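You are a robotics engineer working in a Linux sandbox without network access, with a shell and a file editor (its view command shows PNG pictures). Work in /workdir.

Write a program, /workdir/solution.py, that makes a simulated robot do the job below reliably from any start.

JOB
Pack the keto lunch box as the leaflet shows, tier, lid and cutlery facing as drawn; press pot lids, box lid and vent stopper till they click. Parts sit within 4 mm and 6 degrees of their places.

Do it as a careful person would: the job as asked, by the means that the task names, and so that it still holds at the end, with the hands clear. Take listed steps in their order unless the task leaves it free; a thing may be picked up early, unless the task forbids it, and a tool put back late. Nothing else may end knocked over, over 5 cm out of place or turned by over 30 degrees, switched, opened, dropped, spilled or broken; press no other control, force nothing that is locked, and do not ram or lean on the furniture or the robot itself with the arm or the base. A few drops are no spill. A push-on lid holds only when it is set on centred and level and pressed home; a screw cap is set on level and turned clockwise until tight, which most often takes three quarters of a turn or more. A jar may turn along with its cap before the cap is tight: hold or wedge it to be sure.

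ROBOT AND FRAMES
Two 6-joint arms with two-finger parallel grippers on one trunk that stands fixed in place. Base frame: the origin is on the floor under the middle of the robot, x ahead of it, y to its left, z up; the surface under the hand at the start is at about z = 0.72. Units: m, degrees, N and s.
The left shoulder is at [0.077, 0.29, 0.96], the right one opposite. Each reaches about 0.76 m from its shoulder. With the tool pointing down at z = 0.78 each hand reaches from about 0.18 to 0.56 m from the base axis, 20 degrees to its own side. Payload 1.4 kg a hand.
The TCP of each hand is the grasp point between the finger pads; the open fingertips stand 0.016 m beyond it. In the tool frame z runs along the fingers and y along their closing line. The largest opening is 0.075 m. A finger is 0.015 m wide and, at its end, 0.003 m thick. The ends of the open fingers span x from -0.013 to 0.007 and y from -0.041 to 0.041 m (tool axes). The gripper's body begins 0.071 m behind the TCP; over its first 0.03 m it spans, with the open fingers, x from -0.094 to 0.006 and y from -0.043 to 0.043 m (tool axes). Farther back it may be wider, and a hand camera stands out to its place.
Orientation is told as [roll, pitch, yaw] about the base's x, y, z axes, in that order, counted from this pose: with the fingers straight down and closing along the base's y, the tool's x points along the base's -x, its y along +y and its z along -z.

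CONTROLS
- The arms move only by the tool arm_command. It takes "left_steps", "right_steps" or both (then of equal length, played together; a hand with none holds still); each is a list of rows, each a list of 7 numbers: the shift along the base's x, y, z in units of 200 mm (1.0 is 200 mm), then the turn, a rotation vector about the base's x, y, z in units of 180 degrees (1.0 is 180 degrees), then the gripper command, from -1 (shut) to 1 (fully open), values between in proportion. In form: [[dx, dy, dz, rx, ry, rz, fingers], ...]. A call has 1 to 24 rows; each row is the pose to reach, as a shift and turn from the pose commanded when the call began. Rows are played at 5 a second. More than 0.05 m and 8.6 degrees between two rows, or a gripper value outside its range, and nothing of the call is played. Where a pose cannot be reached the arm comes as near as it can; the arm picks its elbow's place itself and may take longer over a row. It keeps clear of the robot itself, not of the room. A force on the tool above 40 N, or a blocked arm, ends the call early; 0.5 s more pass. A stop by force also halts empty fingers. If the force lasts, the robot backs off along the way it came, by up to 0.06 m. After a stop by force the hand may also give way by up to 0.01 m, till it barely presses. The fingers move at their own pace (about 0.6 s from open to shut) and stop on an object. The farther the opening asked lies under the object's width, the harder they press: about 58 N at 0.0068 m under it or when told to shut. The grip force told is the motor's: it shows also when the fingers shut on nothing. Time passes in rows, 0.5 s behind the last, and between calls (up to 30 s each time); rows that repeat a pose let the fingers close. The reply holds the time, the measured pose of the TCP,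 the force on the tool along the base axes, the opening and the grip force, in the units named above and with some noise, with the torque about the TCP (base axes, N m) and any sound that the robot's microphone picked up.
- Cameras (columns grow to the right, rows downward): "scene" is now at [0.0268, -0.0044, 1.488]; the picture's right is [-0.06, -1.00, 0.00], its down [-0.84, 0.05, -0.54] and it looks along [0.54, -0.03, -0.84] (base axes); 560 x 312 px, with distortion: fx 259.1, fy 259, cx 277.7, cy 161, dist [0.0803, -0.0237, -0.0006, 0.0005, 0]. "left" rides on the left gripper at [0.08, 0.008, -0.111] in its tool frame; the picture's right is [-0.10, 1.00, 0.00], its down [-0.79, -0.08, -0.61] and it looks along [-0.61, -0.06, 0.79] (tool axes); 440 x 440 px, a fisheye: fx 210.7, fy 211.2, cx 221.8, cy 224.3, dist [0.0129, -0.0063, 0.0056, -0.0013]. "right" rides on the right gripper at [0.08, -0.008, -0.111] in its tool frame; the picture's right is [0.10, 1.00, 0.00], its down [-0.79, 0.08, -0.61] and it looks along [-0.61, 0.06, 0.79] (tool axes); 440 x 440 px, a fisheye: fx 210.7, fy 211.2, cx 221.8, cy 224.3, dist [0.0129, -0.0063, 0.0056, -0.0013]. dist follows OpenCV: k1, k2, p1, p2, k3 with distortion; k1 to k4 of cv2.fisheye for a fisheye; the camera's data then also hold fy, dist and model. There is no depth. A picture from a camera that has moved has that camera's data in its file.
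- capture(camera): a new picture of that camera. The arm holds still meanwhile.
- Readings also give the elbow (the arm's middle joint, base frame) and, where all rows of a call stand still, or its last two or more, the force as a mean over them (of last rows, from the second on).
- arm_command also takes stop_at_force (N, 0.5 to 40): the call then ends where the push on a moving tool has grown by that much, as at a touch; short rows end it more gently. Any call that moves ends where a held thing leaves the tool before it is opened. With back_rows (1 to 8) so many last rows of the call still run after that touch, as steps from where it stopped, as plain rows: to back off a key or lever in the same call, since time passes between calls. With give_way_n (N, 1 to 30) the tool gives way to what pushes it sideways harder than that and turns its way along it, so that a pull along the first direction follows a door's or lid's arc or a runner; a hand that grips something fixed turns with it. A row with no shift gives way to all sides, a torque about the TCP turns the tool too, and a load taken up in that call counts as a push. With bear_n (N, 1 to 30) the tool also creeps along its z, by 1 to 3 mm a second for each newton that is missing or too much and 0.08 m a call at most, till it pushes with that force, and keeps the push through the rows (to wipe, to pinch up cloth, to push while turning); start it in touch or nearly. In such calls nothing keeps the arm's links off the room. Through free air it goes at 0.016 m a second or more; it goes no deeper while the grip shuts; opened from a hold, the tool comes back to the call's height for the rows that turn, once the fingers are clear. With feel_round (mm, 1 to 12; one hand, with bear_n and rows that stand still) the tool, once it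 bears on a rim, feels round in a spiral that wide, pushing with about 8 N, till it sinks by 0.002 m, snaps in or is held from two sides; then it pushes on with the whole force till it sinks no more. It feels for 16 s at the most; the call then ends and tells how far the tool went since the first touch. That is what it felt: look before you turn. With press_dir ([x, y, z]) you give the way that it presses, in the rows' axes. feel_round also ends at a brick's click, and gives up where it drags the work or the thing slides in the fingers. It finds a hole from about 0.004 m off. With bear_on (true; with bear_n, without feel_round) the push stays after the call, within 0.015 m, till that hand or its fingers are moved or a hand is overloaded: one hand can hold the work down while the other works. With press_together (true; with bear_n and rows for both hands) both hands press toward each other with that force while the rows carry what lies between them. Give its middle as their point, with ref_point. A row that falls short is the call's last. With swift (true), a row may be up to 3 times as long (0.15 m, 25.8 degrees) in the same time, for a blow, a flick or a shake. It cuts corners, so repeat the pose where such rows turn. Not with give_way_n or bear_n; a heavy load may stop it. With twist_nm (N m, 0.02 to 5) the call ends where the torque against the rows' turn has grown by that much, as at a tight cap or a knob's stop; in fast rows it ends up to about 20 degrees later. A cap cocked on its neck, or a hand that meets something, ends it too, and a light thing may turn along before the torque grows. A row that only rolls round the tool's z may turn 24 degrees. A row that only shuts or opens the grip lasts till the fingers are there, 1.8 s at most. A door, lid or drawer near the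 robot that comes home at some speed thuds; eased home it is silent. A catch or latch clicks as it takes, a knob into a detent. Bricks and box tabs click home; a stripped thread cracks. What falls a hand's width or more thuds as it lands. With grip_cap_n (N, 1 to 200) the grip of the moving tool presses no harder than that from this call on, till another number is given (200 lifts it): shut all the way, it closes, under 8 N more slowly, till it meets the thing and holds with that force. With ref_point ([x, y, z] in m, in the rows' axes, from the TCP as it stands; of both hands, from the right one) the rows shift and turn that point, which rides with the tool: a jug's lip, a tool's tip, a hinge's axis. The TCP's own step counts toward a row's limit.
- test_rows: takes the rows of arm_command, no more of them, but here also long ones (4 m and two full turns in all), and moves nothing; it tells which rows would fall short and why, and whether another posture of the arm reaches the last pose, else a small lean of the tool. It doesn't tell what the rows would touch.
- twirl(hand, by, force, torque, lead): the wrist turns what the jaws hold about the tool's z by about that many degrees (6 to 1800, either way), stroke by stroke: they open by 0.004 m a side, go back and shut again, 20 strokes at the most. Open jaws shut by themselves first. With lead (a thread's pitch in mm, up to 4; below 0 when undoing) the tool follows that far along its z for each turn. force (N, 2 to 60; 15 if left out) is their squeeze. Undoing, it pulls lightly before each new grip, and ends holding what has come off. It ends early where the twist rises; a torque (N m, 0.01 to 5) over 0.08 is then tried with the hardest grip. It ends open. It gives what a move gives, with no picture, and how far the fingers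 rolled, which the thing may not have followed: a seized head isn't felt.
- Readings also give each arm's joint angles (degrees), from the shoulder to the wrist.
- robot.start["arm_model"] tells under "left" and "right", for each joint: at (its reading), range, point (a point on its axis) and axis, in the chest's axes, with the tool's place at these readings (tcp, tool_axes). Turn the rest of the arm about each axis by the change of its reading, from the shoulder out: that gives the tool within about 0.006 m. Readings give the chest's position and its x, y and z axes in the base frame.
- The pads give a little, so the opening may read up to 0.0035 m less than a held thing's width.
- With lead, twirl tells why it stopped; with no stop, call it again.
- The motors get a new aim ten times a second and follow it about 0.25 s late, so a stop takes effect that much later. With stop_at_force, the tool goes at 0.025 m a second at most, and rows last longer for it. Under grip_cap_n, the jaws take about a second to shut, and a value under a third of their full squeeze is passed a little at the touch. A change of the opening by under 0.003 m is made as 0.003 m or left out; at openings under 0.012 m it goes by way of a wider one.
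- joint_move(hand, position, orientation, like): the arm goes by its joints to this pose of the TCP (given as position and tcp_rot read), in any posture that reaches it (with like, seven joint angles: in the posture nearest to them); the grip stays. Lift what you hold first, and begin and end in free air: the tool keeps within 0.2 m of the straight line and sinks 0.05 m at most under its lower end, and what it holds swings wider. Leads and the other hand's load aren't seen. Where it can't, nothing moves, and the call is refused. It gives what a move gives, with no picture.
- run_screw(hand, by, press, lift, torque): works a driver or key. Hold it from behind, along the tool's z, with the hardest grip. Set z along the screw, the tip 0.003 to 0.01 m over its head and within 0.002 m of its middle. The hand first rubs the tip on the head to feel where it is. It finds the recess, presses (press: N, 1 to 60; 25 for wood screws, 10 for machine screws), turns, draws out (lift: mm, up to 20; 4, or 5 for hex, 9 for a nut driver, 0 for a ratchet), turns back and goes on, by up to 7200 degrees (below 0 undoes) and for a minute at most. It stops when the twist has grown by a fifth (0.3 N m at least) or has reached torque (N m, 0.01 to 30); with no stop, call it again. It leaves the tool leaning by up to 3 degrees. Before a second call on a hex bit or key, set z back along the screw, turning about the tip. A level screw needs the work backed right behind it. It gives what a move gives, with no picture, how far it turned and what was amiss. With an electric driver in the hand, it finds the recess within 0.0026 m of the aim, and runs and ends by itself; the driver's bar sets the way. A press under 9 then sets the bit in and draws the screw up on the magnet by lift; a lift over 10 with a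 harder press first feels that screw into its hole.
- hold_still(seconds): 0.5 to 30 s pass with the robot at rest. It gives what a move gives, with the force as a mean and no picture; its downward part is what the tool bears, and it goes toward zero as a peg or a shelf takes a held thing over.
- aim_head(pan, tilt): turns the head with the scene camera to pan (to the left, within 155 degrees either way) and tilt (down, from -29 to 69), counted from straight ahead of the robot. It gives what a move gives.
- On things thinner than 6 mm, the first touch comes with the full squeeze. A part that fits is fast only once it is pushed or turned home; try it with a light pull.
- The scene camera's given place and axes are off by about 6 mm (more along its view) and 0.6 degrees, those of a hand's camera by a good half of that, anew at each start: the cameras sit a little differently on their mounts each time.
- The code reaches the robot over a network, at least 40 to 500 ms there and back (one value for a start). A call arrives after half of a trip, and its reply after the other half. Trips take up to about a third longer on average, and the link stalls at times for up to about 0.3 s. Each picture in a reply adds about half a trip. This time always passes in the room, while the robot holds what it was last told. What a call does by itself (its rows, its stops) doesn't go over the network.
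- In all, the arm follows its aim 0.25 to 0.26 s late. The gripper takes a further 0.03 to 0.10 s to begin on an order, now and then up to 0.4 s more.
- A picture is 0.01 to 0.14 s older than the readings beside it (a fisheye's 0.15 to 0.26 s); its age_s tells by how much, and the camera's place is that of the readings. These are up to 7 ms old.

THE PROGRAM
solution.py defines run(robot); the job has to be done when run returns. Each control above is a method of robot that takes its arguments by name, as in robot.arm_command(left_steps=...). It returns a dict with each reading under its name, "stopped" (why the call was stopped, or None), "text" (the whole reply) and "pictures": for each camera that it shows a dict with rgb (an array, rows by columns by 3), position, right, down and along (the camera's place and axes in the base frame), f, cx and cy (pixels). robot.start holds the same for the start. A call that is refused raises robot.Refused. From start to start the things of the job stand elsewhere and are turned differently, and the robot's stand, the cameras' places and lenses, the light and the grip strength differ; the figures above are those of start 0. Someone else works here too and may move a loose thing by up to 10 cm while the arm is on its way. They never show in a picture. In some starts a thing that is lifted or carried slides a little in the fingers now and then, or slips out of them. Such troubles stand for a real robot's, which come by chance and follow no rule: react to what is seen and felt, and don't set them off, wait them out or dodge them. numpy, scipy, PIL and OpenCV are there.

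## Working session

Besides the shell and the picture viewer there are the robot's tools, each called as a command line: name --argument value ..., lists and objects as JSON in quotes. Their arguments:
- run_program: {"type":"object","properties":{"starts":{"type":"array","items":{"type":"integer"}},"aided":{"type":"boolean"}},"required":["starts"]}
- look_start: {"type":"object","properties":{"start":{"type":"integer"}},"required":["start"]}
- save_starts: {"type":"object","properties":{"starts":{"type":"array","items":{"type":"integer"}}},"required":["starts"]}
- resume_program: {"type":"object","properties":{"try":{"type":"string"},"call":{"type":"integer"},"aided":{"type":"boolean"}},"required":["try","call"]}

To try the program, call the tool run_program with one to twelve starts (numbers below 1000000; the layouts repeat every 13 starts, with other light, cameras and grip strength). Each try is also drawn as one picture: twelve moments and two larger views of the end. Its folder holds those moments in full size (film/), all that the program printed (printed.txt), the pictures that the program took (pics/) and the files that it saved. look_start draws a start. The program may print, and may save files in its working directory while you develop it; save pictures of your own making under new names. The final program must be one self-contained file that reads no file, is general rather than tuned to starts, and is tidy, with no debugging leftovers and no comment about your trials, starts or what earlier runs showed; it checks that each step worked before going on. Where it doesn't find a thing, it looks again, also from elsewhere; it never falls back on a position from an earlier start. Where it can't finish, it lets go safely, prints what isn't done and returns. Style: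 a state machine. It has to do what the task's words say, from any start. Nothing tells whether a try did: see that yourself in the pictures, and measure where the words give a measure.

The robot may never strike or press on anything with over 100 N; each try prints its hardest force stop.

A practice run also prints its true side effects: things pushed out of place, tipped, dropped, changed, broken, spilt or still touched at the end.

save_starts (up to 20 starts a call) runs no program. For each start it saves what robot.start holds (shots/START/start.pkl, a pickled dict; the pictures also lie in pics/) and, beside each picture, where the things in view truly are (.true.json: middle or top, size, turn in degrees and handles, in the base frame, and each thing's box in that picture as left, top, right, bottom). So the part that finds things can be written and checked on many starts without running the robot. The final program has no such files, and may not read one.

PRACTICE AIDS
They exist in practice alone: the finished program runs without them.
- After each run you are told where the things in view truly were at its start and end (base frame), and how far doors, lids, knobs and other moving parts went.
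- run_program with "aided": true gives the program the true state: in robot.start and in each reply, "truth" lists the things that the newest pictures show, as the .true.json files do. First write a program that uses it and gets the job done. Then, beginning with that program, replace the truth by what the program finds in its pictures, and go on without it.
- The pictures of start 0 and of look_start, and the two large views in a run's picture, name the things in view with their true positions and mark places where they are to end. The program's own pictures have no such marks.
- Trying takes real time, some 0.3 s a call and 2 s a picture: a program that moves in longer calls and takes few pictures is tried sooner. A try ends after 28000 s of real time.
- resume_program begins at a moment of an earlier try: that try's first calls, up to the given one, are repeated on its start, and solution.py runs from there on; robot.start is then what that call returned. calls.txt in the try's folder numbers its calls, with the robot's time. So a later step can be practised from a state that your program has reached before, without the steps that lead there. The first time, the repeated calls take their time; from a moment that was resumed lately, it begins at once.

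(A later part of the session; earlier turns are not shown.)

```bash
cd /workdir; wc -l src/* dev/*.py dev/*.sh; ls runs
```

```text
   96 src/10_geom.py
  182 src/20_shape.py
   76 src/30_parts.py
  138 src/40_picture.py
  137 src/50_belief.py
  217 src/60_arm.py
   47 src/65_steps.py
  135 src/70_eyes.py
  272 src/80_job.py
   72 dev/ba.py
   14 dev/ex_dither.py
   41 dev/ex_geo.py
   78 dev/hook.py
   79 dev/lib.py
   27 dev/mkviews.py
    1 dev/opt.py
   13 dev/t1.py
   24 dev/t2.py
    8 dev/t3.py
    9 dev/build.sh
 1666 total
002_start0
003_start0
004_start0
005_start0
006_start0
007_start0
008_start0
008_start1
008_start5
009_start2
009_start3
010_start2
011_start0
011_start2
```

```bash
cd /workdir; cat src/10_geom.py src/20_shape.py src/30_parts.py
```

```text
"""Packs the keto lunch box.

Every part is a model whose edges are fitted to the pictures. One Kalman filter holds the parts' poses and the
errors of the arms and cameras. A state machine takes the parts in the leaflet's order, and checks each step.
"""
from types import SimpleNamespace

import cv2
import numpy as np
from scipy.linalg import block_diag
from scipy.spatial import ConvexHull
from scipy.spatial.transform import Rotation

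MM = 0.001
DEG = np.pi / 180
X, Y, Z = np.eye(3)
TABLE = 0.72


# ---------------------------------------------------------------- poses

def rot(vector):
    """Rotation matrix of a rotation vector."""
    return cv2.Rodrigues(np.asarray(vector, float))[0]


def rotvec(matrix):
    return Rotation.from_matrix(matrix[:3, :3]).as_rotvec()


def pose(position=(0, 0, 0), rotation=None, yaw=0.0):
    T = np.eye(4)
    T[:3, :3] = rot(Z * yaw * DEG) if rotation is None else rotation
    T[:3, 3] = position
    return T


def inv(T):
    return pose(-T[:3, :3].T @ T[:3, 3], T[:3, :3].T)


def apply(T, points):
    return np.asarray(points, float) @ T[:3, :3].T + T[:3, 3]


def twist(d):
    """The pose of a small shift d[:3] and turn d[3:]."""
    return pose(d[:3], rot(d[3:]))


def untwist(T):
    return np.r_[T[:3, 3], rotvec(T)]


def adjoint(T):
    R = T[:3, :3]
    return np.block([[R, np.cross(T[:3, 3], R.T).T], [0 * R, R]])


def shifted(T, shift):
    return pose(T[:3, 3] + shift, T[:3, :3])


def yaw_of(T):
    return np.arctan2(T[1, 0], T[0, 0]) / DEG


def tilt_of(T):
    return np.arccos(np.clip(T[2, 2], -1, 1)) / DEG


def wrap(angle, period=360):
    return (angle + period / 2) % period - period / 2


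def norm(v):
    return np.linalg.norm(v, axis=-1)


def unit(v):
    return v / (norm(v)[..., None] + 1e-12)


def dot(a, b):
    return (a * b).sum(-1)


def tool(yaw, lean=0.0, roll=0.0):
    """Tool axes with the fingers down, their tips leaning by `lean` toward the heading `yaw`."""
    turn = Rotation.from_euler("xyz", [roll, -lean, yaw], degrees=True).as_matrix()
    return turn @ np.diag([-1.0, 1.0, -1.0])


def spread(flat, height=0.0, tilt=0.0, yaw=0.0):
    """Standard deviations of a pose, from millimetres and degrees."""
    return np.array([flat * MM, flat * MM, height * MM, tilt * DEG, tilt * DEG, yaw * DEG])
# ---------------------------------------------------------------- shapes

COLOURS = dict(  # hue, saturation and its spread, brightness beside that of the table
    teal=(179, 0.60, 0.13, 0.60), yellow=(53, 0.66, 0.12, 1.25), lime=(73, 0.57, 0.10, 0.90),
    orange=(26, 0.66, 0.08, 1.25), red=(0, 0.74, 0.08, 1.00), blue=(205, 0.54, 0.10, 1.20),
    egg=(28, 0.47, 0.05, 0.95), wood=(37, 0.34, 0.05, 0.95), white=(32, 0.11, 0.06, 1.10),
    grey=(0, 0.00, 0.06, 0.52), black=(0, 0.00, 0.06, 0.30), purple=(295, 0.45, 0.13, 0.48),
    pink=(349, 0.50, 0.09, 0.75), ochre=(47, 0.62, 0.14, 0.62))
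COLOURS = {name: np.array([np.cos(hue * DEG), np.sin(hue * DEG), saturation, width, np.log(180 * brightness)])
           for name, (hue, saturation, width, brightness) in COLOURS.items()}


def tones(rgb, colour):
    """By how many spreads pixels differ from a colour in saturation, hue and brightness."""
    (r, g, b), (cos, sin, saturation, width, usual) = np.moveaxis(rgb, -1, 0), np.moveaxis(colour, -1, 0)
    top = rgb.max(-1) + 8
    u, v = (r - (g + b) / 2) / top, 0.866 * (g - b) / top
    return np.stack([(u * cos + v * sin - saturation) / width, (v * cos - u * sin) / 0.06,
                     (np.log(top) - usual) / 0.3], -1)


class Shape:
    """A thing's edges, for fitting it to pictures, and its convex solids. It is built in millimetres."""

    def __init__(self, colour, step=5, period=180):
        self.colour = self.paint = COLOURS[colour]
        self.step, self.period = step, period  # the period is the turn after which it looks the same; 0 if round
        self.edges = np.zeros((0, 19))  # point, tangent, the two faces' normals, radius, inner, colour
        self.rounds = np.zeros((0, 4))  # radius, height and normal of a turned surface
        self.solids = []
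        self.corners = np.zeros((0, 3))

    def painted(self, colour):
        self.paint = COLOURS[colour]
        return self

    def add(self, points, tangent, first, second, radius=0.0, inner=False):
        columns = points * MM, tangent, first, second, [radius * MM, inner], self.paint
        self.edges = np.vstack([self.edges, np.hstack([v + np.zeros((len(points), 1)) for v in columns])])
        return self

    def steps(self, length):
        count = max(1, int(round(length / self.step)))
        return (np.arange(count) + 0.5) / count

    def line(self, a, b, first, second, **kind):
        a, b = np.array(a, float), np.array(b, float)
        return self.add(a + self.steps(norm(b - a))[:, None] * (b - a), unit(b - a), first, second, **kind)

    def solid(self, points):
        points = np.asarray(points, float) * MM
        planes = np.unique(ConvexHull(points).equations.round(6), axis=0)
        middle = (points.min(0) + points.max(0)) / 2
        self.solids.append((planes, middle, norm(points - middle).max()))
        self.corners = np.vstack([self.corners, points])
        self.low, self.high = self.corners.min(0), self.corners.max(0)
        self.middle, self.reach = (self.low + self.high) / 2, norm(self.high - self.low) / 2
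        return self

    def outline(self, sx, sy, corner):
        """Points and outward normals round a rectangle with rounded corners."""
        points, normals = [], []
        for k in range(4):
            out, along = rot(Z * k * np.pi / 2).T[:2]
            a, b = ((sx, sy) if k % 2 == 0 else (sy, sx)) / np.array(2.0) - corner
            for t in self.steps(2 * b) if b > 0.5 else ():
                points.append(out * (a + corner) + along * b * (2 * t - 1))
                normals.append(out)
            for t in self.steps(corner * np.pi / 2) * np.pi / 2 if corner > 1 else ():
                normals.append(out * np.cos(t) + along * np.sin(t))
                points.append(out * a + along * b + corner * normals[-1])
        return np.array(points), np.array(normals)

    def loop(self, sx, sy, corner, z, at=(0, 0), up=1, out=1, radius=0.0, slope=0.0, **kind):
        """The edge between a level face (looking up or down) and a wall (looking out or in)."""
        points, normals = self.outline(sx, sy, corner)
        wall = unit(out * normals + slope * Z)
        points = points + [*at, z] - radius * (wall + up * Z)
        return self.add(points, np.cross(Z, normals), up * Z, wall, radius, **kind)

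    def ring(self, r, z, **kind):
        return self.loop(2 * r, 2 * r, r, z, **kind)

    def posts(self, sx, sy, corner, z0, z1, at=(0, 0), **kind):
        for i in (-1, 1):
            for j in (-1, 1):
                foot = at[0] + i * (sx / 2 - corner), at[1] + j * (sy / 2 - corner)
                self.line([*foot, z0], [*foot, z1], i * X, j * Y, radius=corner, **kind)
        return self

    def slab(self, sx, sy, z0, z1, at=(0, 0), cut=0.0):
        plan = [(i * (sx / 2 - a), j * (sy / 2 - b)) for i in (-1, 1) for j in (-1, 1) for a, b in ((0, cut), (cut, 0))]
        return self.solid([(at[0] + x, at[1] + y, z) for x, y in plan for z in (z0, z1)])

    def block(self, sx, sy, z0, z1, at=(0, 0), corner=0.0, bevel=0.0, foot=True, inner=False):
        self.loop(sx, sy, corner, z1, at, radius=bevel, inner=inner)
        if foot:
            self.loop(sx, sy, corner, z0, at, up=-1, radius=bevel, inner=inner)
        if not inner:
            self.posts(sx, sy, corner, z0 + bevel, z1 - bevel, at)
        return self.slab(sx, sy, z0, z1, at, cut=0.6 * corner)

    def collar(self, bore, r, z0, z1, at, **kind):
        for out, size in (-1, bore), (1, r):
            self.ring(size, z1, at=at, out=out, **kind).ring(size, z0, at=at, out=out, up=-1, **kind)
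        return self

    def plate(self, half, z0, z1):
        """A flat piece whose outline is the given line and its mirror image."""
        for side in (-1, 1):
            for (x0, y0), (x1, y1) in zip(half, half[1:]):
                wall = unit(np.array([y0 - y1, side * (x1 - x0), 0]))
                for z, up in (z0, -Z), (z1, Z):
                    self.line([x0, side * y0, z], [x1, side * y1, z], up, wall)
        return self.solid([(x, side * y, z) for x, y in half for side in (-1, 1) for z in (z0, z1)])

    def tub(self, sx, sy, corner, wall, z0, floor, z1):
        self.loop(sx, sy, corner, z1).loop(sx, sy, corner, z0, up=-1).posts(sx, sy, corner, z0, z1)
        for side in (-1, 1):
            self.slab(wall, sy - corner, z0, z1, (side * (sx - wall) / 2, 0))
            self.slab(sx - corner, wall, z0, z1, (0, side * (sy - wall) / 2))
        return self.slab(sx, sy, z0, floor, cut=0.6 * corner)

    def turned(self, profile):
        """A surface of revolution through the (radius, height) pairs, from the foot up."""
        profile = np.array(profile, float)
        for a, b in zip(profile, profile[1:]):
            normal = unit(np.array([b[1] - a[1], a[0] - b[0]]))
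            rows = [np.r_[(a + t * (b - a)) * MM, normal] for t in self.steps(norm(b - a))]
            self.rounds = np.vstack([self.rounds, rows])
        rough = profile[::max(1, len(profile) // 6)].tolist() + profile[-1:].tolist()
        angles = np.arange(12) * np.pi / 6
        return self.solid([(r * np.cos(t), r * np.sin(t), z) for r, z in rough for t in angles])

    def cone(self, r0, r1, z0, z1, bevel=0.0):
        slope = (r0 - r1) / (z1 - z0)
        self.ring(r1, z1, slope=slope, radius=bevel).ring(r0, z0, up=-1, slope=slope, radius=bevel)
        return self.turned([(r0, z0 + bevel), (r1, z1 - bevel)])

    def contour(self, eye):
        """Points and tangents of all edges, the way out of the thing at each (or to the lit side, at an inner
        edge), its colour, whether it is an inner edge, and whether it shows from `eye`."""
        E = self.edges
        point, tangent, first, second, radius = E[:, :3], E[:, 3:6], E[:, 6:9], E[:, 9:12], E[:, 12:13]
        view = eye - point
        view -= dot(view, tangent)[:, None] * tangent
        faces = np.c_[dot(view, first), dot(view, second)] > radius
        rim = faces[:, 0] != faces[:, 1]
        across = np.cross(tangent, unit(view))
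        across *= np.sign(dot(across, first + second))[:, None]
        out = np.where(rim[:, None], unit(across + view * radius / dot(view, view)[:, None]), unit(first + second))
        inner = E[:, 13] > 0
        across *= np.where(inner & (first[:, 2] * dot(across, second) > 0), -1, 1)[:, None]
        found = [(point + radius * out, tangent, across, E[:, 14:], inner, rim | (faces.all(1) & inner))]
        r, z, nr, nz = self.rounds.T
        cosine = (nr * r + nz * (z - eye[2])) / (nr * np.hypot(*eye[:2]) + 1e-12)
        for side in (-1, 1) if len(r) else ():
            angle = np.arctan2(eye[1], eye[0]) + side * np.arccos(np.clip(cosine, -1, 1))
            c, s = np.cos(angle), np.sin(angle)
            point, normal = np.c_[r * c, r * s, z], np.c_[nr * c, nr * s, nz]
            found.append((point, unit(np.cross(normal, eye - point)), normal, np.tile(self.colour, (len(r), 1)),
                          r < 0, abs(cosine) < 1))
        return [np.concatenate(column) for column in zip(*found)]

    def hides(self, eye, points, margin=0.0):
        """Which of the points lie behind this shape, grown by `margin`."""
        hidden = np.zeros(len(points), bool)
        rays = points - eye
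        lengths = dot(rays, rays)
        for planes, middle, reach in self.solids:
            nearest = np.clip(rays @ (middle - eye) / lengths, 0, 1)[:, None] * rays + eye - middle
            near = np.flatnonzero((dot(nearest, nearest) < (reach + max(0, 2 * margin)) ** 2) & ~hidden)
            if len(near):
                rate = rays[near] @ planes[:, :3].T
                when = (margin - planes[:, 3] - planes[:, :3] @ eye) / np.where(abs(rate) < 1e-12, 1e-12, rate)
                enter = np.where(rate <= -1e-12, when, 0).max(1)
                hidden[near] = enter < np.where(rate > -1e-12, when, 1).min(1).clip(max=1)
        return hidden

    def gap(self, points):
        """How far the nearest of the points stays off this shape, or a little less."""
        return min((points @ planes[:, :3].T + planes[:, 3]).max(1).min() for planes, _, _ in self.solids)
# ---------------------------------------------------------------- the parts

def finger_shape(side):
    shape = Shape("black", 3)
    inner = np.array([(4.9, -1, 13.3), (-7.4, -1.1, 8.4), (-37.6, 0.9, -22.6), (-50, 2, -35)]) * [1, side, 1]
    outer = np.array([(7.3, 1.6, 14), (6.8, 6.7, -12.6), (7.1, 14.6, -32.6), (7.2, 21.3, -48.6)]) * [1, side, 1]
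    for i in range(3):
        shape.line(inner[i], inner[i + 1], -side * Y, unit(Z - X))
        shape.line(outer[i], outer[i + 1], X, unit(side * Y + 0.4 * Z))
    shape.line(inner[0], outer[0], X, Z)
    knuckle = [(-27, 0, -12.6), (-27, side * 4, -12.6), (7, 0, -12.6), outer[1]]
    shape.solid([inner[0], inner[1], outer[0]] + knuckle)
    return shape.solid(knuckle + [outer[3]] + [(x, side * y, -70) for x in (7, -80) for y in (2, 23)])


def box_shape():
    shape = Shape("teal", period=360).tub(245, 155.4, 10, 2.8, 0, 2.2, 70.5)
    shape.loop(239.4, 149.8, 7.3, 70.5, out=-1, inner=True)
    for side in (-1, 1):
        shape.collar(20.8, 24.4, 2.2, 8.3, (-80.3, 36 * side), inner=True)
    shape.painted("white")
    for side in (-1, 1):
        shape.line([-31, -78, 35 + 9 * side], [31, -78, 35 + 9 * side], -Y, Y + 1e-3 * side * Z)
    return shape


def tier_shape():
    shape = Shape("white", period=360).tub(246, 156, 11.3, 3, 4.6, 7.4, 46.8)
    for x, colour in (-78, "purple"), (0, "pink"), (78, "yellow"):
        shape.painted(colour).collar(20, 24.7, 7.4, 11.5, (x, 0))
    return shape


def lid_shape():
    shape = Shape("teal", period=360).block(245.2, 155, 5, 8.3, corner=10.4)
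    shape.block(58.5, 11.6, 8.3, 27.6, inner=True).collar(6.6, 10.4, 8.3, 15.3, (95.2, 0), inner=True)
    shape.slab(20, 20, 8.3, 15.3, (95.2, 0), cut=6)
    for y in (-46, 46):
        for side in (-1, 1):
            shape.block(2.3, 13.2, 8.3, 20, (69 * side, y), inner=True)
            for x in (-52, 8):
                shape.block(5.3, 2.8, 8.3, 22, (x, y + 8.3 * side), inner=True)
    return shape


def cradle_shape():
    shape = Shape("yellow", 4).block(65.6, 135.6, 0, 10.8).block(38.6, 5.1, 10.8, 46.5, foot=False)
    return shape.ring(16.4, 10.8, at=(0, -36), out=-1).ring(16.4, 10.8, at=(0, 36), out=-1)


def egg_shape():
    t = np.linspace(0.25, np.pi, 30)
    return Shape("egg", 3, 0).turned(np.c_[21.2 * np.sin(t), 24.2 - np.cos(t) * np.where(t < np.pi / 2, 24.2, 30.2)])


def cutlery_shape(colour, head, z0, z1):
    return Shape(colour, 3, 360).plate([(-64.3, 0), (-64.3, 5.1), (21, 5.1)], 0.5, 6.9).plate(head, z0, z1)


def cup_shape(colour):
    return Shape(colour, 3, 0).cone(17.7, 25.9, 0, 26.8)


BOWL = np.linspace(0.4, np.pi, 16)
SHAPES = {
    "box": box_shape(), "lid": lid_shape(), "tier": tier_shape(), "cradle": cradle_shape(),
    "ice pack": Shape("blue", 4).block(49.2, 134.4, 0, 17, corner=6, bevel=3.8),
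    "divider": Shape("lime", 4).block(147.3, 2.8, 0, 53).block(34.4, 2.8, 53, 58.8, foot=False),
    "fork": cutlery_shape("lime", [(19, 5), (32, 12.2), (65, 10.8)], 4.2, 4.7),
    "spoon": cutlery_shape("orange", np.c_[42.7 - 22.4 * np.cos(BOWL), 14.5 * np.sin(BOWL)], 6.1, 6.6),
    "pot": Shape("white", 3, 0).cone(19.7, 22, 0, 39.4),
    "pot lid": Shape("orange", 3, 0).cone(24.4, 24.4, 0, 9.6),
    "egg": egg_shape(),
    "cheese": Shape("red", 3, 0).cone(21.6, 21.6, 0, 17.4, 2.4),
    "olive cup": cup_shape("pink"), "almond cup": cup_shape("purple"), "blueberry cup": cup_shape("ochre"),
    "stopper": Shape("yellow", 2, 0).cone(10.6, 10.6, 6.1, 15.9).slab(10, 10, 0, 6.1, cut=3)}
```

```bash
cd /workdir; cat src/40_picture.py src/50_belief.py
```

```text
# ---------------------------------------------------------------- pictures

class Picture:
    def __init__(self, data, light=1.0):
        self.fisheye = data["model"] == "fisheye"
        self.focal = np.array([data["f"], data["fy"]], float)
        self.centre = np.array([data["cx"], data["cy"]], float)
        self.dist = np.array(data["dist"], float)
        u, _, v = np.linalg.svd(np.array([data["right"], data["down"], data["along"]]).T)
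        self.camera = pose(data["position"], u @ v)
        self.rgb = np.asarray(data["rgb"], np.float32) / np.float32(light)

    def project(self, points):
        """Pixels of points given in the camera's frame."""
        k = self.dist
        if self.fisheye:
            r = np.hypot(points[..., 0], points[..., 1])[..., None] + 1e-12
            t = np.arctan2(r, points[..., 2:]).clip(max=1.4)
            flat = points[..., :2] / r * t * (1 + t**2 * (k[0] + t**2 * (k[1] + t**2 * (k[2] + t**2 * k[3]))))
        else:
            flat = (points[..., :2] / points[..., 2:].clip(min=1e-3)).clip(-1.6, 1.6)
            r2 = dot(flat, flat)[..., None]
            flat = (flat * (1 + r2 * (k[0] + r2 * (k[1] + r2 * k[4])) + 2 * (flat @ k[[3, 2]])[..., None])
                    + r2 * k[[3, 2]])
        return flat * self.focal + self.centre

    def slopes(self, points):
        pixels = self.project(points)
        return pixels, np.stack([self.project(points + 1e-5 * axis) - pixels for axis in (X, Y, Z)], -1) * 1e5

    def shows(self, pixels):
        """Whether pixels lie in the picture and, in a hand's picture, off the gripper's body."""
        inside = ((pixels > 3) & (pixels < np.array(self.rgb.shape[1::-1]) - 4)).all(-1)
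        if self.fisheye:
            inside &= (norm(pixels - 220) < 222) & (pixels[..., 1] < 400)
            inside &= (pixels[..., 1] < 280) | (abs(pixels[..., 0] - 222) > 130)
        return inside

    def sample(self, pixels):
        pixels = pixels.astype(np.float32)
        return cv2.remap(self.rgb, pixels[..., 0], pixels[..., 1], cv2.INTER_CUBIC,
                         borderMode=cv2.BORDER_REPLICATE).clip(0)

    def table_light(self):
        """How bright the table is, beside its usual brightness."""
        return np.median(self.rgb.max(-1)[norm(tones(self.rgb, COLOURS["wood"])[..., :2]) < 1.5]) / 175

    def edges_near(self, pixels, normals, colours, inner, reach):
        """The five offsets along each normal that look most like the edge of a thing of that colour, with scores."""
        offsets = np.arange(-reach - 3, reach + 3.1, 0.5)
        lines = pixels[:, None] + offsets[:, None] * normals[:, None]
        aside = (normals[:, ::-1] * [1, -1])[:, None]
        rgb = (self.sample(lines - 1.2 * aside) + self.sample(lines) + self.sample(lines + 1.2 * aside)) / 3
        step = norm(rgb[:, 7:-5] + rgb[:, 8:-4] - rgb[:, 5:-7] - rgb[:, 4:-8]) / 3
        bright = rgb.sum(-1) + 3
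        contrast = step / (0.02 * bright[:, 6:-6] + 4)
        unlike = norm(tones(rgb, colours[:, None]))
        within, beyond = unlike[:, 2:-10], unlike[:, 10:-2]
        own = 1 / (1 + (within / 3) ** 4)
        lit = bright[:, 8:-4] > bright[:, 4:-8]
        gate = np.where(inner[:, None], 0.5 * lit * own / (1 + (beyond / 3) ** 4),
                        own * (0.1 + np.clip((beyond - within) / 1.5, -0.1, 0.9)))
        a, b, c = step[:, :-2], step[:, 1:-1], step[:, 2:]
        score = ((b >= a) & (b > c)) * (gate * contrast**2 / (0.25 + contrast**2))[:, 1:-1]
        bleed = 0.5 * (bright[:, 3:-11] - bright[:, 11:-3]) / (bright[:, 3:-11] + bright[:, 11:-3])
        place = offsets[7:-7] + 0.25 * ((c - a) / (2 * b - a - c + 1e-6)).clip(-1, 1) - bleed
        best = np.argsort(-score, axis=1)[:, :5]
        return np.take_along_axis(place, best, 1), np.take_along_axis(score, best, 1)

    def outlines(self, shapes, placings, wanted):
        """The unhidden edge points of the wanted shapes, which stand at the given poses in the camera's frame,
        and how each moves in the picture as its shape moves."""
        rows = []
        for i in wanted:
            T = placings[i]
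            point, tangent, out, colour, inner, shows = shapes[i].contour(inv(T)[:3, 3])
            seen = apply(T, point)
            keep = np.flatnonzero(shows & self.shows(self.project(seen)) & (seen[:, 2] > 0.02))
            pixels, slopes = self.slopes(seen[keep])
            slopes = slopes @ T[:3, :3]
            normal = unit(np.einsum("nij,nj->ni", slopes, tangent[keep])[:, ::-1] * [1, -1])
            gain = np.einsum("ni,nij->nj", normal, slopes)
            side = np.where(dot(gain, out[keep]) < 0, -1, 1)[:, None]
            probe = seen[keep] - 2 * MM * unit(seen[keep]) + 0.7 * MM * out[keep] @ T[:3, :3].T
            rows.append((np.full(len(keep), i), keep, probe, pixels, normal * side, colour[keep], inner[keep],
                         side * np.c_[gain, np.cross(point[keep], gain)]))
        columns = [np.concatenate(column) for column in zip(*rows)]
        free = np.ones(len(columns[0]), bool)
        for i, (shape, T) in enumerate(zip(shapes, placings)):
            margin = np.where(i in wanted, -0.3 * MM, 2 * MM)
            free[free] = ~shape.hides(inv(T)[:3, 3], apply(inv(T), columns[2][free]), margin)
        names = "owner", "number", "point", "pixel", "normal", "colour", "inner", "gain"
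        return SimpleNamespace(**{name: column[free] for name, column in zip(names, columns)})

    def search(self, eye, shape, floor, area):
        """Scores and poses, best first, at which an upright shape's outline parts its colour from other colours."""
        step = np.clip(shape.reach / 12, 2.5 * MM, 10 * MM)
        spots = np.mgrid[area[0]:area[1]:step, area[2]:area[3]:step].reshape(2, -1).T
        spots = np.c_[spots, np.full(len(spots), floor)]
        seen = apply(inv(eye), spots + shape.middle[2] * Z)
        pixels = self.project(seen)
        keep = self.shows(pixels) & (seen[:, 2] > 0.05)
        if not keep.any():
            return []
        spots, pixels, seen = spots[keep], pixels[keep], seen[keep]
        tone = tones(cv2.GaussianBlur(self.rgb, (3, 3), 0.5), shape.colour).astype(np.float32)
        width = np.median(shape.high - shape.low) * self.focal[0] / np.median(norm(seen))
        cover = cv2.blur((norm(tone) < 3.5).astype(np.float32), (int(width) + 2,) * 2)
        keep = cover[tuple(pixels[:, ::-1].astype(int).T)] > 0.1 + 3 * shape.reach
        spots, pixels = spots[keep], pixels[keep]
        tiles = np.floor(spots[:, :2] / 0.08) @ [1000, 1]
        turns = max(1, int(shape.period * DEG * shape.reach / (2 * step)))
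        best, yaws = np.zeros(len(spots)), np.zeros(len(spots))
        for tile in np.unique(tiles):
            members = np.flatnonzero(tiles == tile)
            for yaw in np.arange(turns) * shape.period / turns:
                T = inv(eye) @ pose(spots[members].mean(0), yaw=yaw)
                rim = self.outlines([shape], [T], [0])
                keep = ~rim.inner & (rim.colour == shape.colour).all(1)
                keep &= ~shape.hides(inv(T)[:3, 3], apply(inv(T), 3 * rim.point), -0.3 * MM)
                keep = np.flatnonzero(keep)[::max(1, keep.sum() // 40)]
                if len(keep) < 8:
                    continue
                inset = max(1.4, 0.7 * step * self.focal[0] / norm(T[:3, 3])) * rim.normal[keep]
                at = pixels[members, None] + rim.pixel[keep] - self.project(apply(T, shape.middle[2] * Z))
                inside, outside = (cv2.remap(tone, (at + k * inset).astype(np.float32), None, cv2.INTER_LINEAR)
                                   for k in (-1, 1.3))
                own = np.median(inside, 1)[:, None]
                parted = np.clip((norm(outside - own) - norm(inside - own)) / 2, -0.3, 1) * (norm(inside) < 4.5)
                score = parted.mean(1) / (1 + (norm(own[:, 0]) / 5) ** 2)
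                yaws[members[score > best[members]]] = yaw
                best[members] = np.maximum(best[members], score)
        found = []
        while len(found) < 8 and len(best) and best.max() > 0.2:
            i = best.argmax()
            found.append((best[i], pose(spots[i], yaw=yaws[i])))
            best[norm(spots - spots[i]) < 0.03] = 0
        return found
# ---------------------------------------------------------------- belief

class Frame:
    """An uncertain pose that rides on another frame, or on the room."""

    def __init__(self, belief, parent, local, sigmas):
        self.belief, self.parent, self.local = belief, parent, local
        self.index = slice(len(belief.cov), len(belief.cov) + len(sigmas))
        belief.cov = block_diag(belief.cov, np.diag(np.square(sigmas)))
        belief.frames.append(self)

    @property
    def pose(self):
        return self.parent.pose @ self.local if self.parent else self.local

    @property
    def position(self):
        return self.pose[:3, 3]

    def jacobian(self):
        J = self.parent.jacobian() if self.parent else np.zeros((6, len(self.belief.cov)))
        J[:, self.index] = adjoint(self.pose)
        return J

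    def jacobian_from(self, other):
        return adjoint(inv(self.pose)) @ (self.jacobian() - (other.jacobian() if other else 0))

    def doubt(self, other=None):
        """Standard deviations of this pose as seen from another frame."""
        J = self.jacobian_from(other)
        return np.sqrt(dot(J @ self.belief.cov, J).clip(0))

    def correct(self, step):
        self.local = self.local @ twist(step)

    def loosen(self, sigmas):
        self.belief.cov[self.index, self.index] += np.diag(np.square(sigmas))

    def forget(self, keep=0.0):
        self.belief.cov[self.index] *= keep
        self.belief.cov[:, self.index] *= keep

    def put(self, parent, local, sigmas):
        self.parent, self.local = parent, local
        self.forget()
        self.loosen(sigmas)

    def hang(self, parent):
        """Lets the frame ride on another from now on."""
        change = np.eye(len(self.belief.cov))
        change[self.index] = self.jacobian_from(parent)
        self.belief.cov = change @ self.belief.cov @ change.T
        self.parent, self.local = parent, inv(parent.pose) @ self.pose if parent else self.pose


class Thing(Frame):
    def __init__(self, belief, name, shape):
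        super().__init__(belief, None, np.eye(4), np.zeros(6))
        self.name, self.shape = name, shape
        self.known = False
        self.shown, self.match = 0, 0.0  # its outline's points in the last picture, and the share of them that fitted
        self.support = 0.0  # how many of all its edge points fitted

    @property
    def seen(self):
        return self.shown >= 10 and self.match > 0.4

    @property
    def missed(self):
        return self.shown >= 10 and self.match <= 0.4


class Belief:
    """One Gaussian over the errors of all frames."""

    def __init__(self):
        self.frames, self.cov = [], np.zeros((0, 0))

    def update(self, slopes, weight, pull):
        """Takes in a measurement of `slopes @ errors`, given in information form."""
        shared = self.cov @ slopes.T
        gain = shared @ np.linalg.inv(np.eye(len(pull)) + weight @ slopes @ shared)
        step = gain @ pull
        for frame in self.frames:
            frame.correct(step[frame.index])
        self.cov = self.cov - gain @ weight @ shared.T
        self.cov = (self.cov + self.cov.T) / 2

    def fit(self, picture, camera, things, blockers, slack=np.zeros(6)):
        """Fits the things to the picture's edges, from coarse to fine, each free to lie `slack` farther off than
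        believed. Gives the changes of their poses in the camera's frame, and what the edges tell about them."""
        shapes = [thing.shape for thing in things + blockers]
        believed = [inv(camera.pose) @ thing.pose for thing in things + blockers]
        slopes = np.vstack([thing.jacobian_from(camera) for thing in things])
        blur = np.concatenate([spread(1.5, 2.5, 1, 1) * (0.05 + norm(T[:3, 3])) for T in believed[:len(things)]])
        prior = slopes @ self.cov @ slopes.T + np.diag(blur**2 + np.tile(slack, len(things)) ** 2)
        change = np.zeros((len(things), 6))
        for thing in things:
            thing.shown, thing.match, thing.support = 0, 0.0, 0.0
        for widths in ((1.4, 1.0, 0.7, 0.5), (0.4, 0.28, 0.2), (0.1, 0.05, 0.0)):
            placings = [T @ twist(d) for T, d in zip(believed, change)] + believed[len(things):]
            rim = picture.outlines(shapes, placings, range(len(things)))
            if len(rim.owner) < 10:
                return None
            gain = np.zeros((len(rim.owner), len(things), 6))
            gain[np.arange(len(gain)), rim.owner] = rim.gain
            gain = gain.reshape(len(gain), -1)
            doubt = np.sqrt(dot(gain @ prior, gain))
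            reach = int(np.clip(2.5 * widths[0] * np.percentile(doubt, 98) + 3, 4, 30))
            places, scores = picture.edges_near(rim.pixel, rim.normal, rim.colour, rim.inner, reach)
            places = places + (gain @ change.ravel())[:, None]
            for width in np.repeat(widths, 2):
                sigma = np.hypot(width * doubt, 0.9)
                near = scores * np.exp(-0.5 * ((places - (gain @ change.ravel())[:, None]) / sigma[:, None]) ** 2)
                share = near.sum(1) / (near.sum(1) + 0.08)
                weighted = gain.T * (0.6 * share / sigma**2)
                weight, pull = weighted @ gain, weighted @ (dot(near, places) / (near.sum(1) + 1e-9))
                change = np.linalg.solve(np.eye(len(pull)) + prior @ weight, prior @ pull).reshape(-1, 6)
        for i, thing in enumerate(things):
            own = share[(rim.owner == i) & ~rim.inner]
            thing.shown, thing.match = len(own), own.sum() / max(1, len(own))
            thing.support = share[rim.owner == i].sum()
        trusted = np.repeat([thing.seen for thing in things], 6)
        weight = weight * np.outer(trusted, trusted)
        soften = np.linalg.inv(np.eye(len(weight)) + weight * blur**2)
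        return SimpleNamespace(slopes=slopes, change=change.ravel(), weight=soften @ weight,
                               pull=soften @ (pull * trusted), rim=rim, share=share)

    def observe(self, picture, camera, things, blockers, slack=np.zeros(6)):
        """Corrects all frames by the things that fit the picture. Things that turn out to have moved are loosened."""
        fit = things and self.fit(picture, camera, things, blockers, slack)
        if fit:
            expected = fit.slopes @ self.cov @ fit.slopes.T
            if fit.change @ np.linalg.solve(np.eye(len(expected)) + fit.weight @ expected, fit.pull) > 14:
                for thing in things:
                    thing.loosen(slack)
            self.update(fit.slopes, fit.weight, fit.pull)
```

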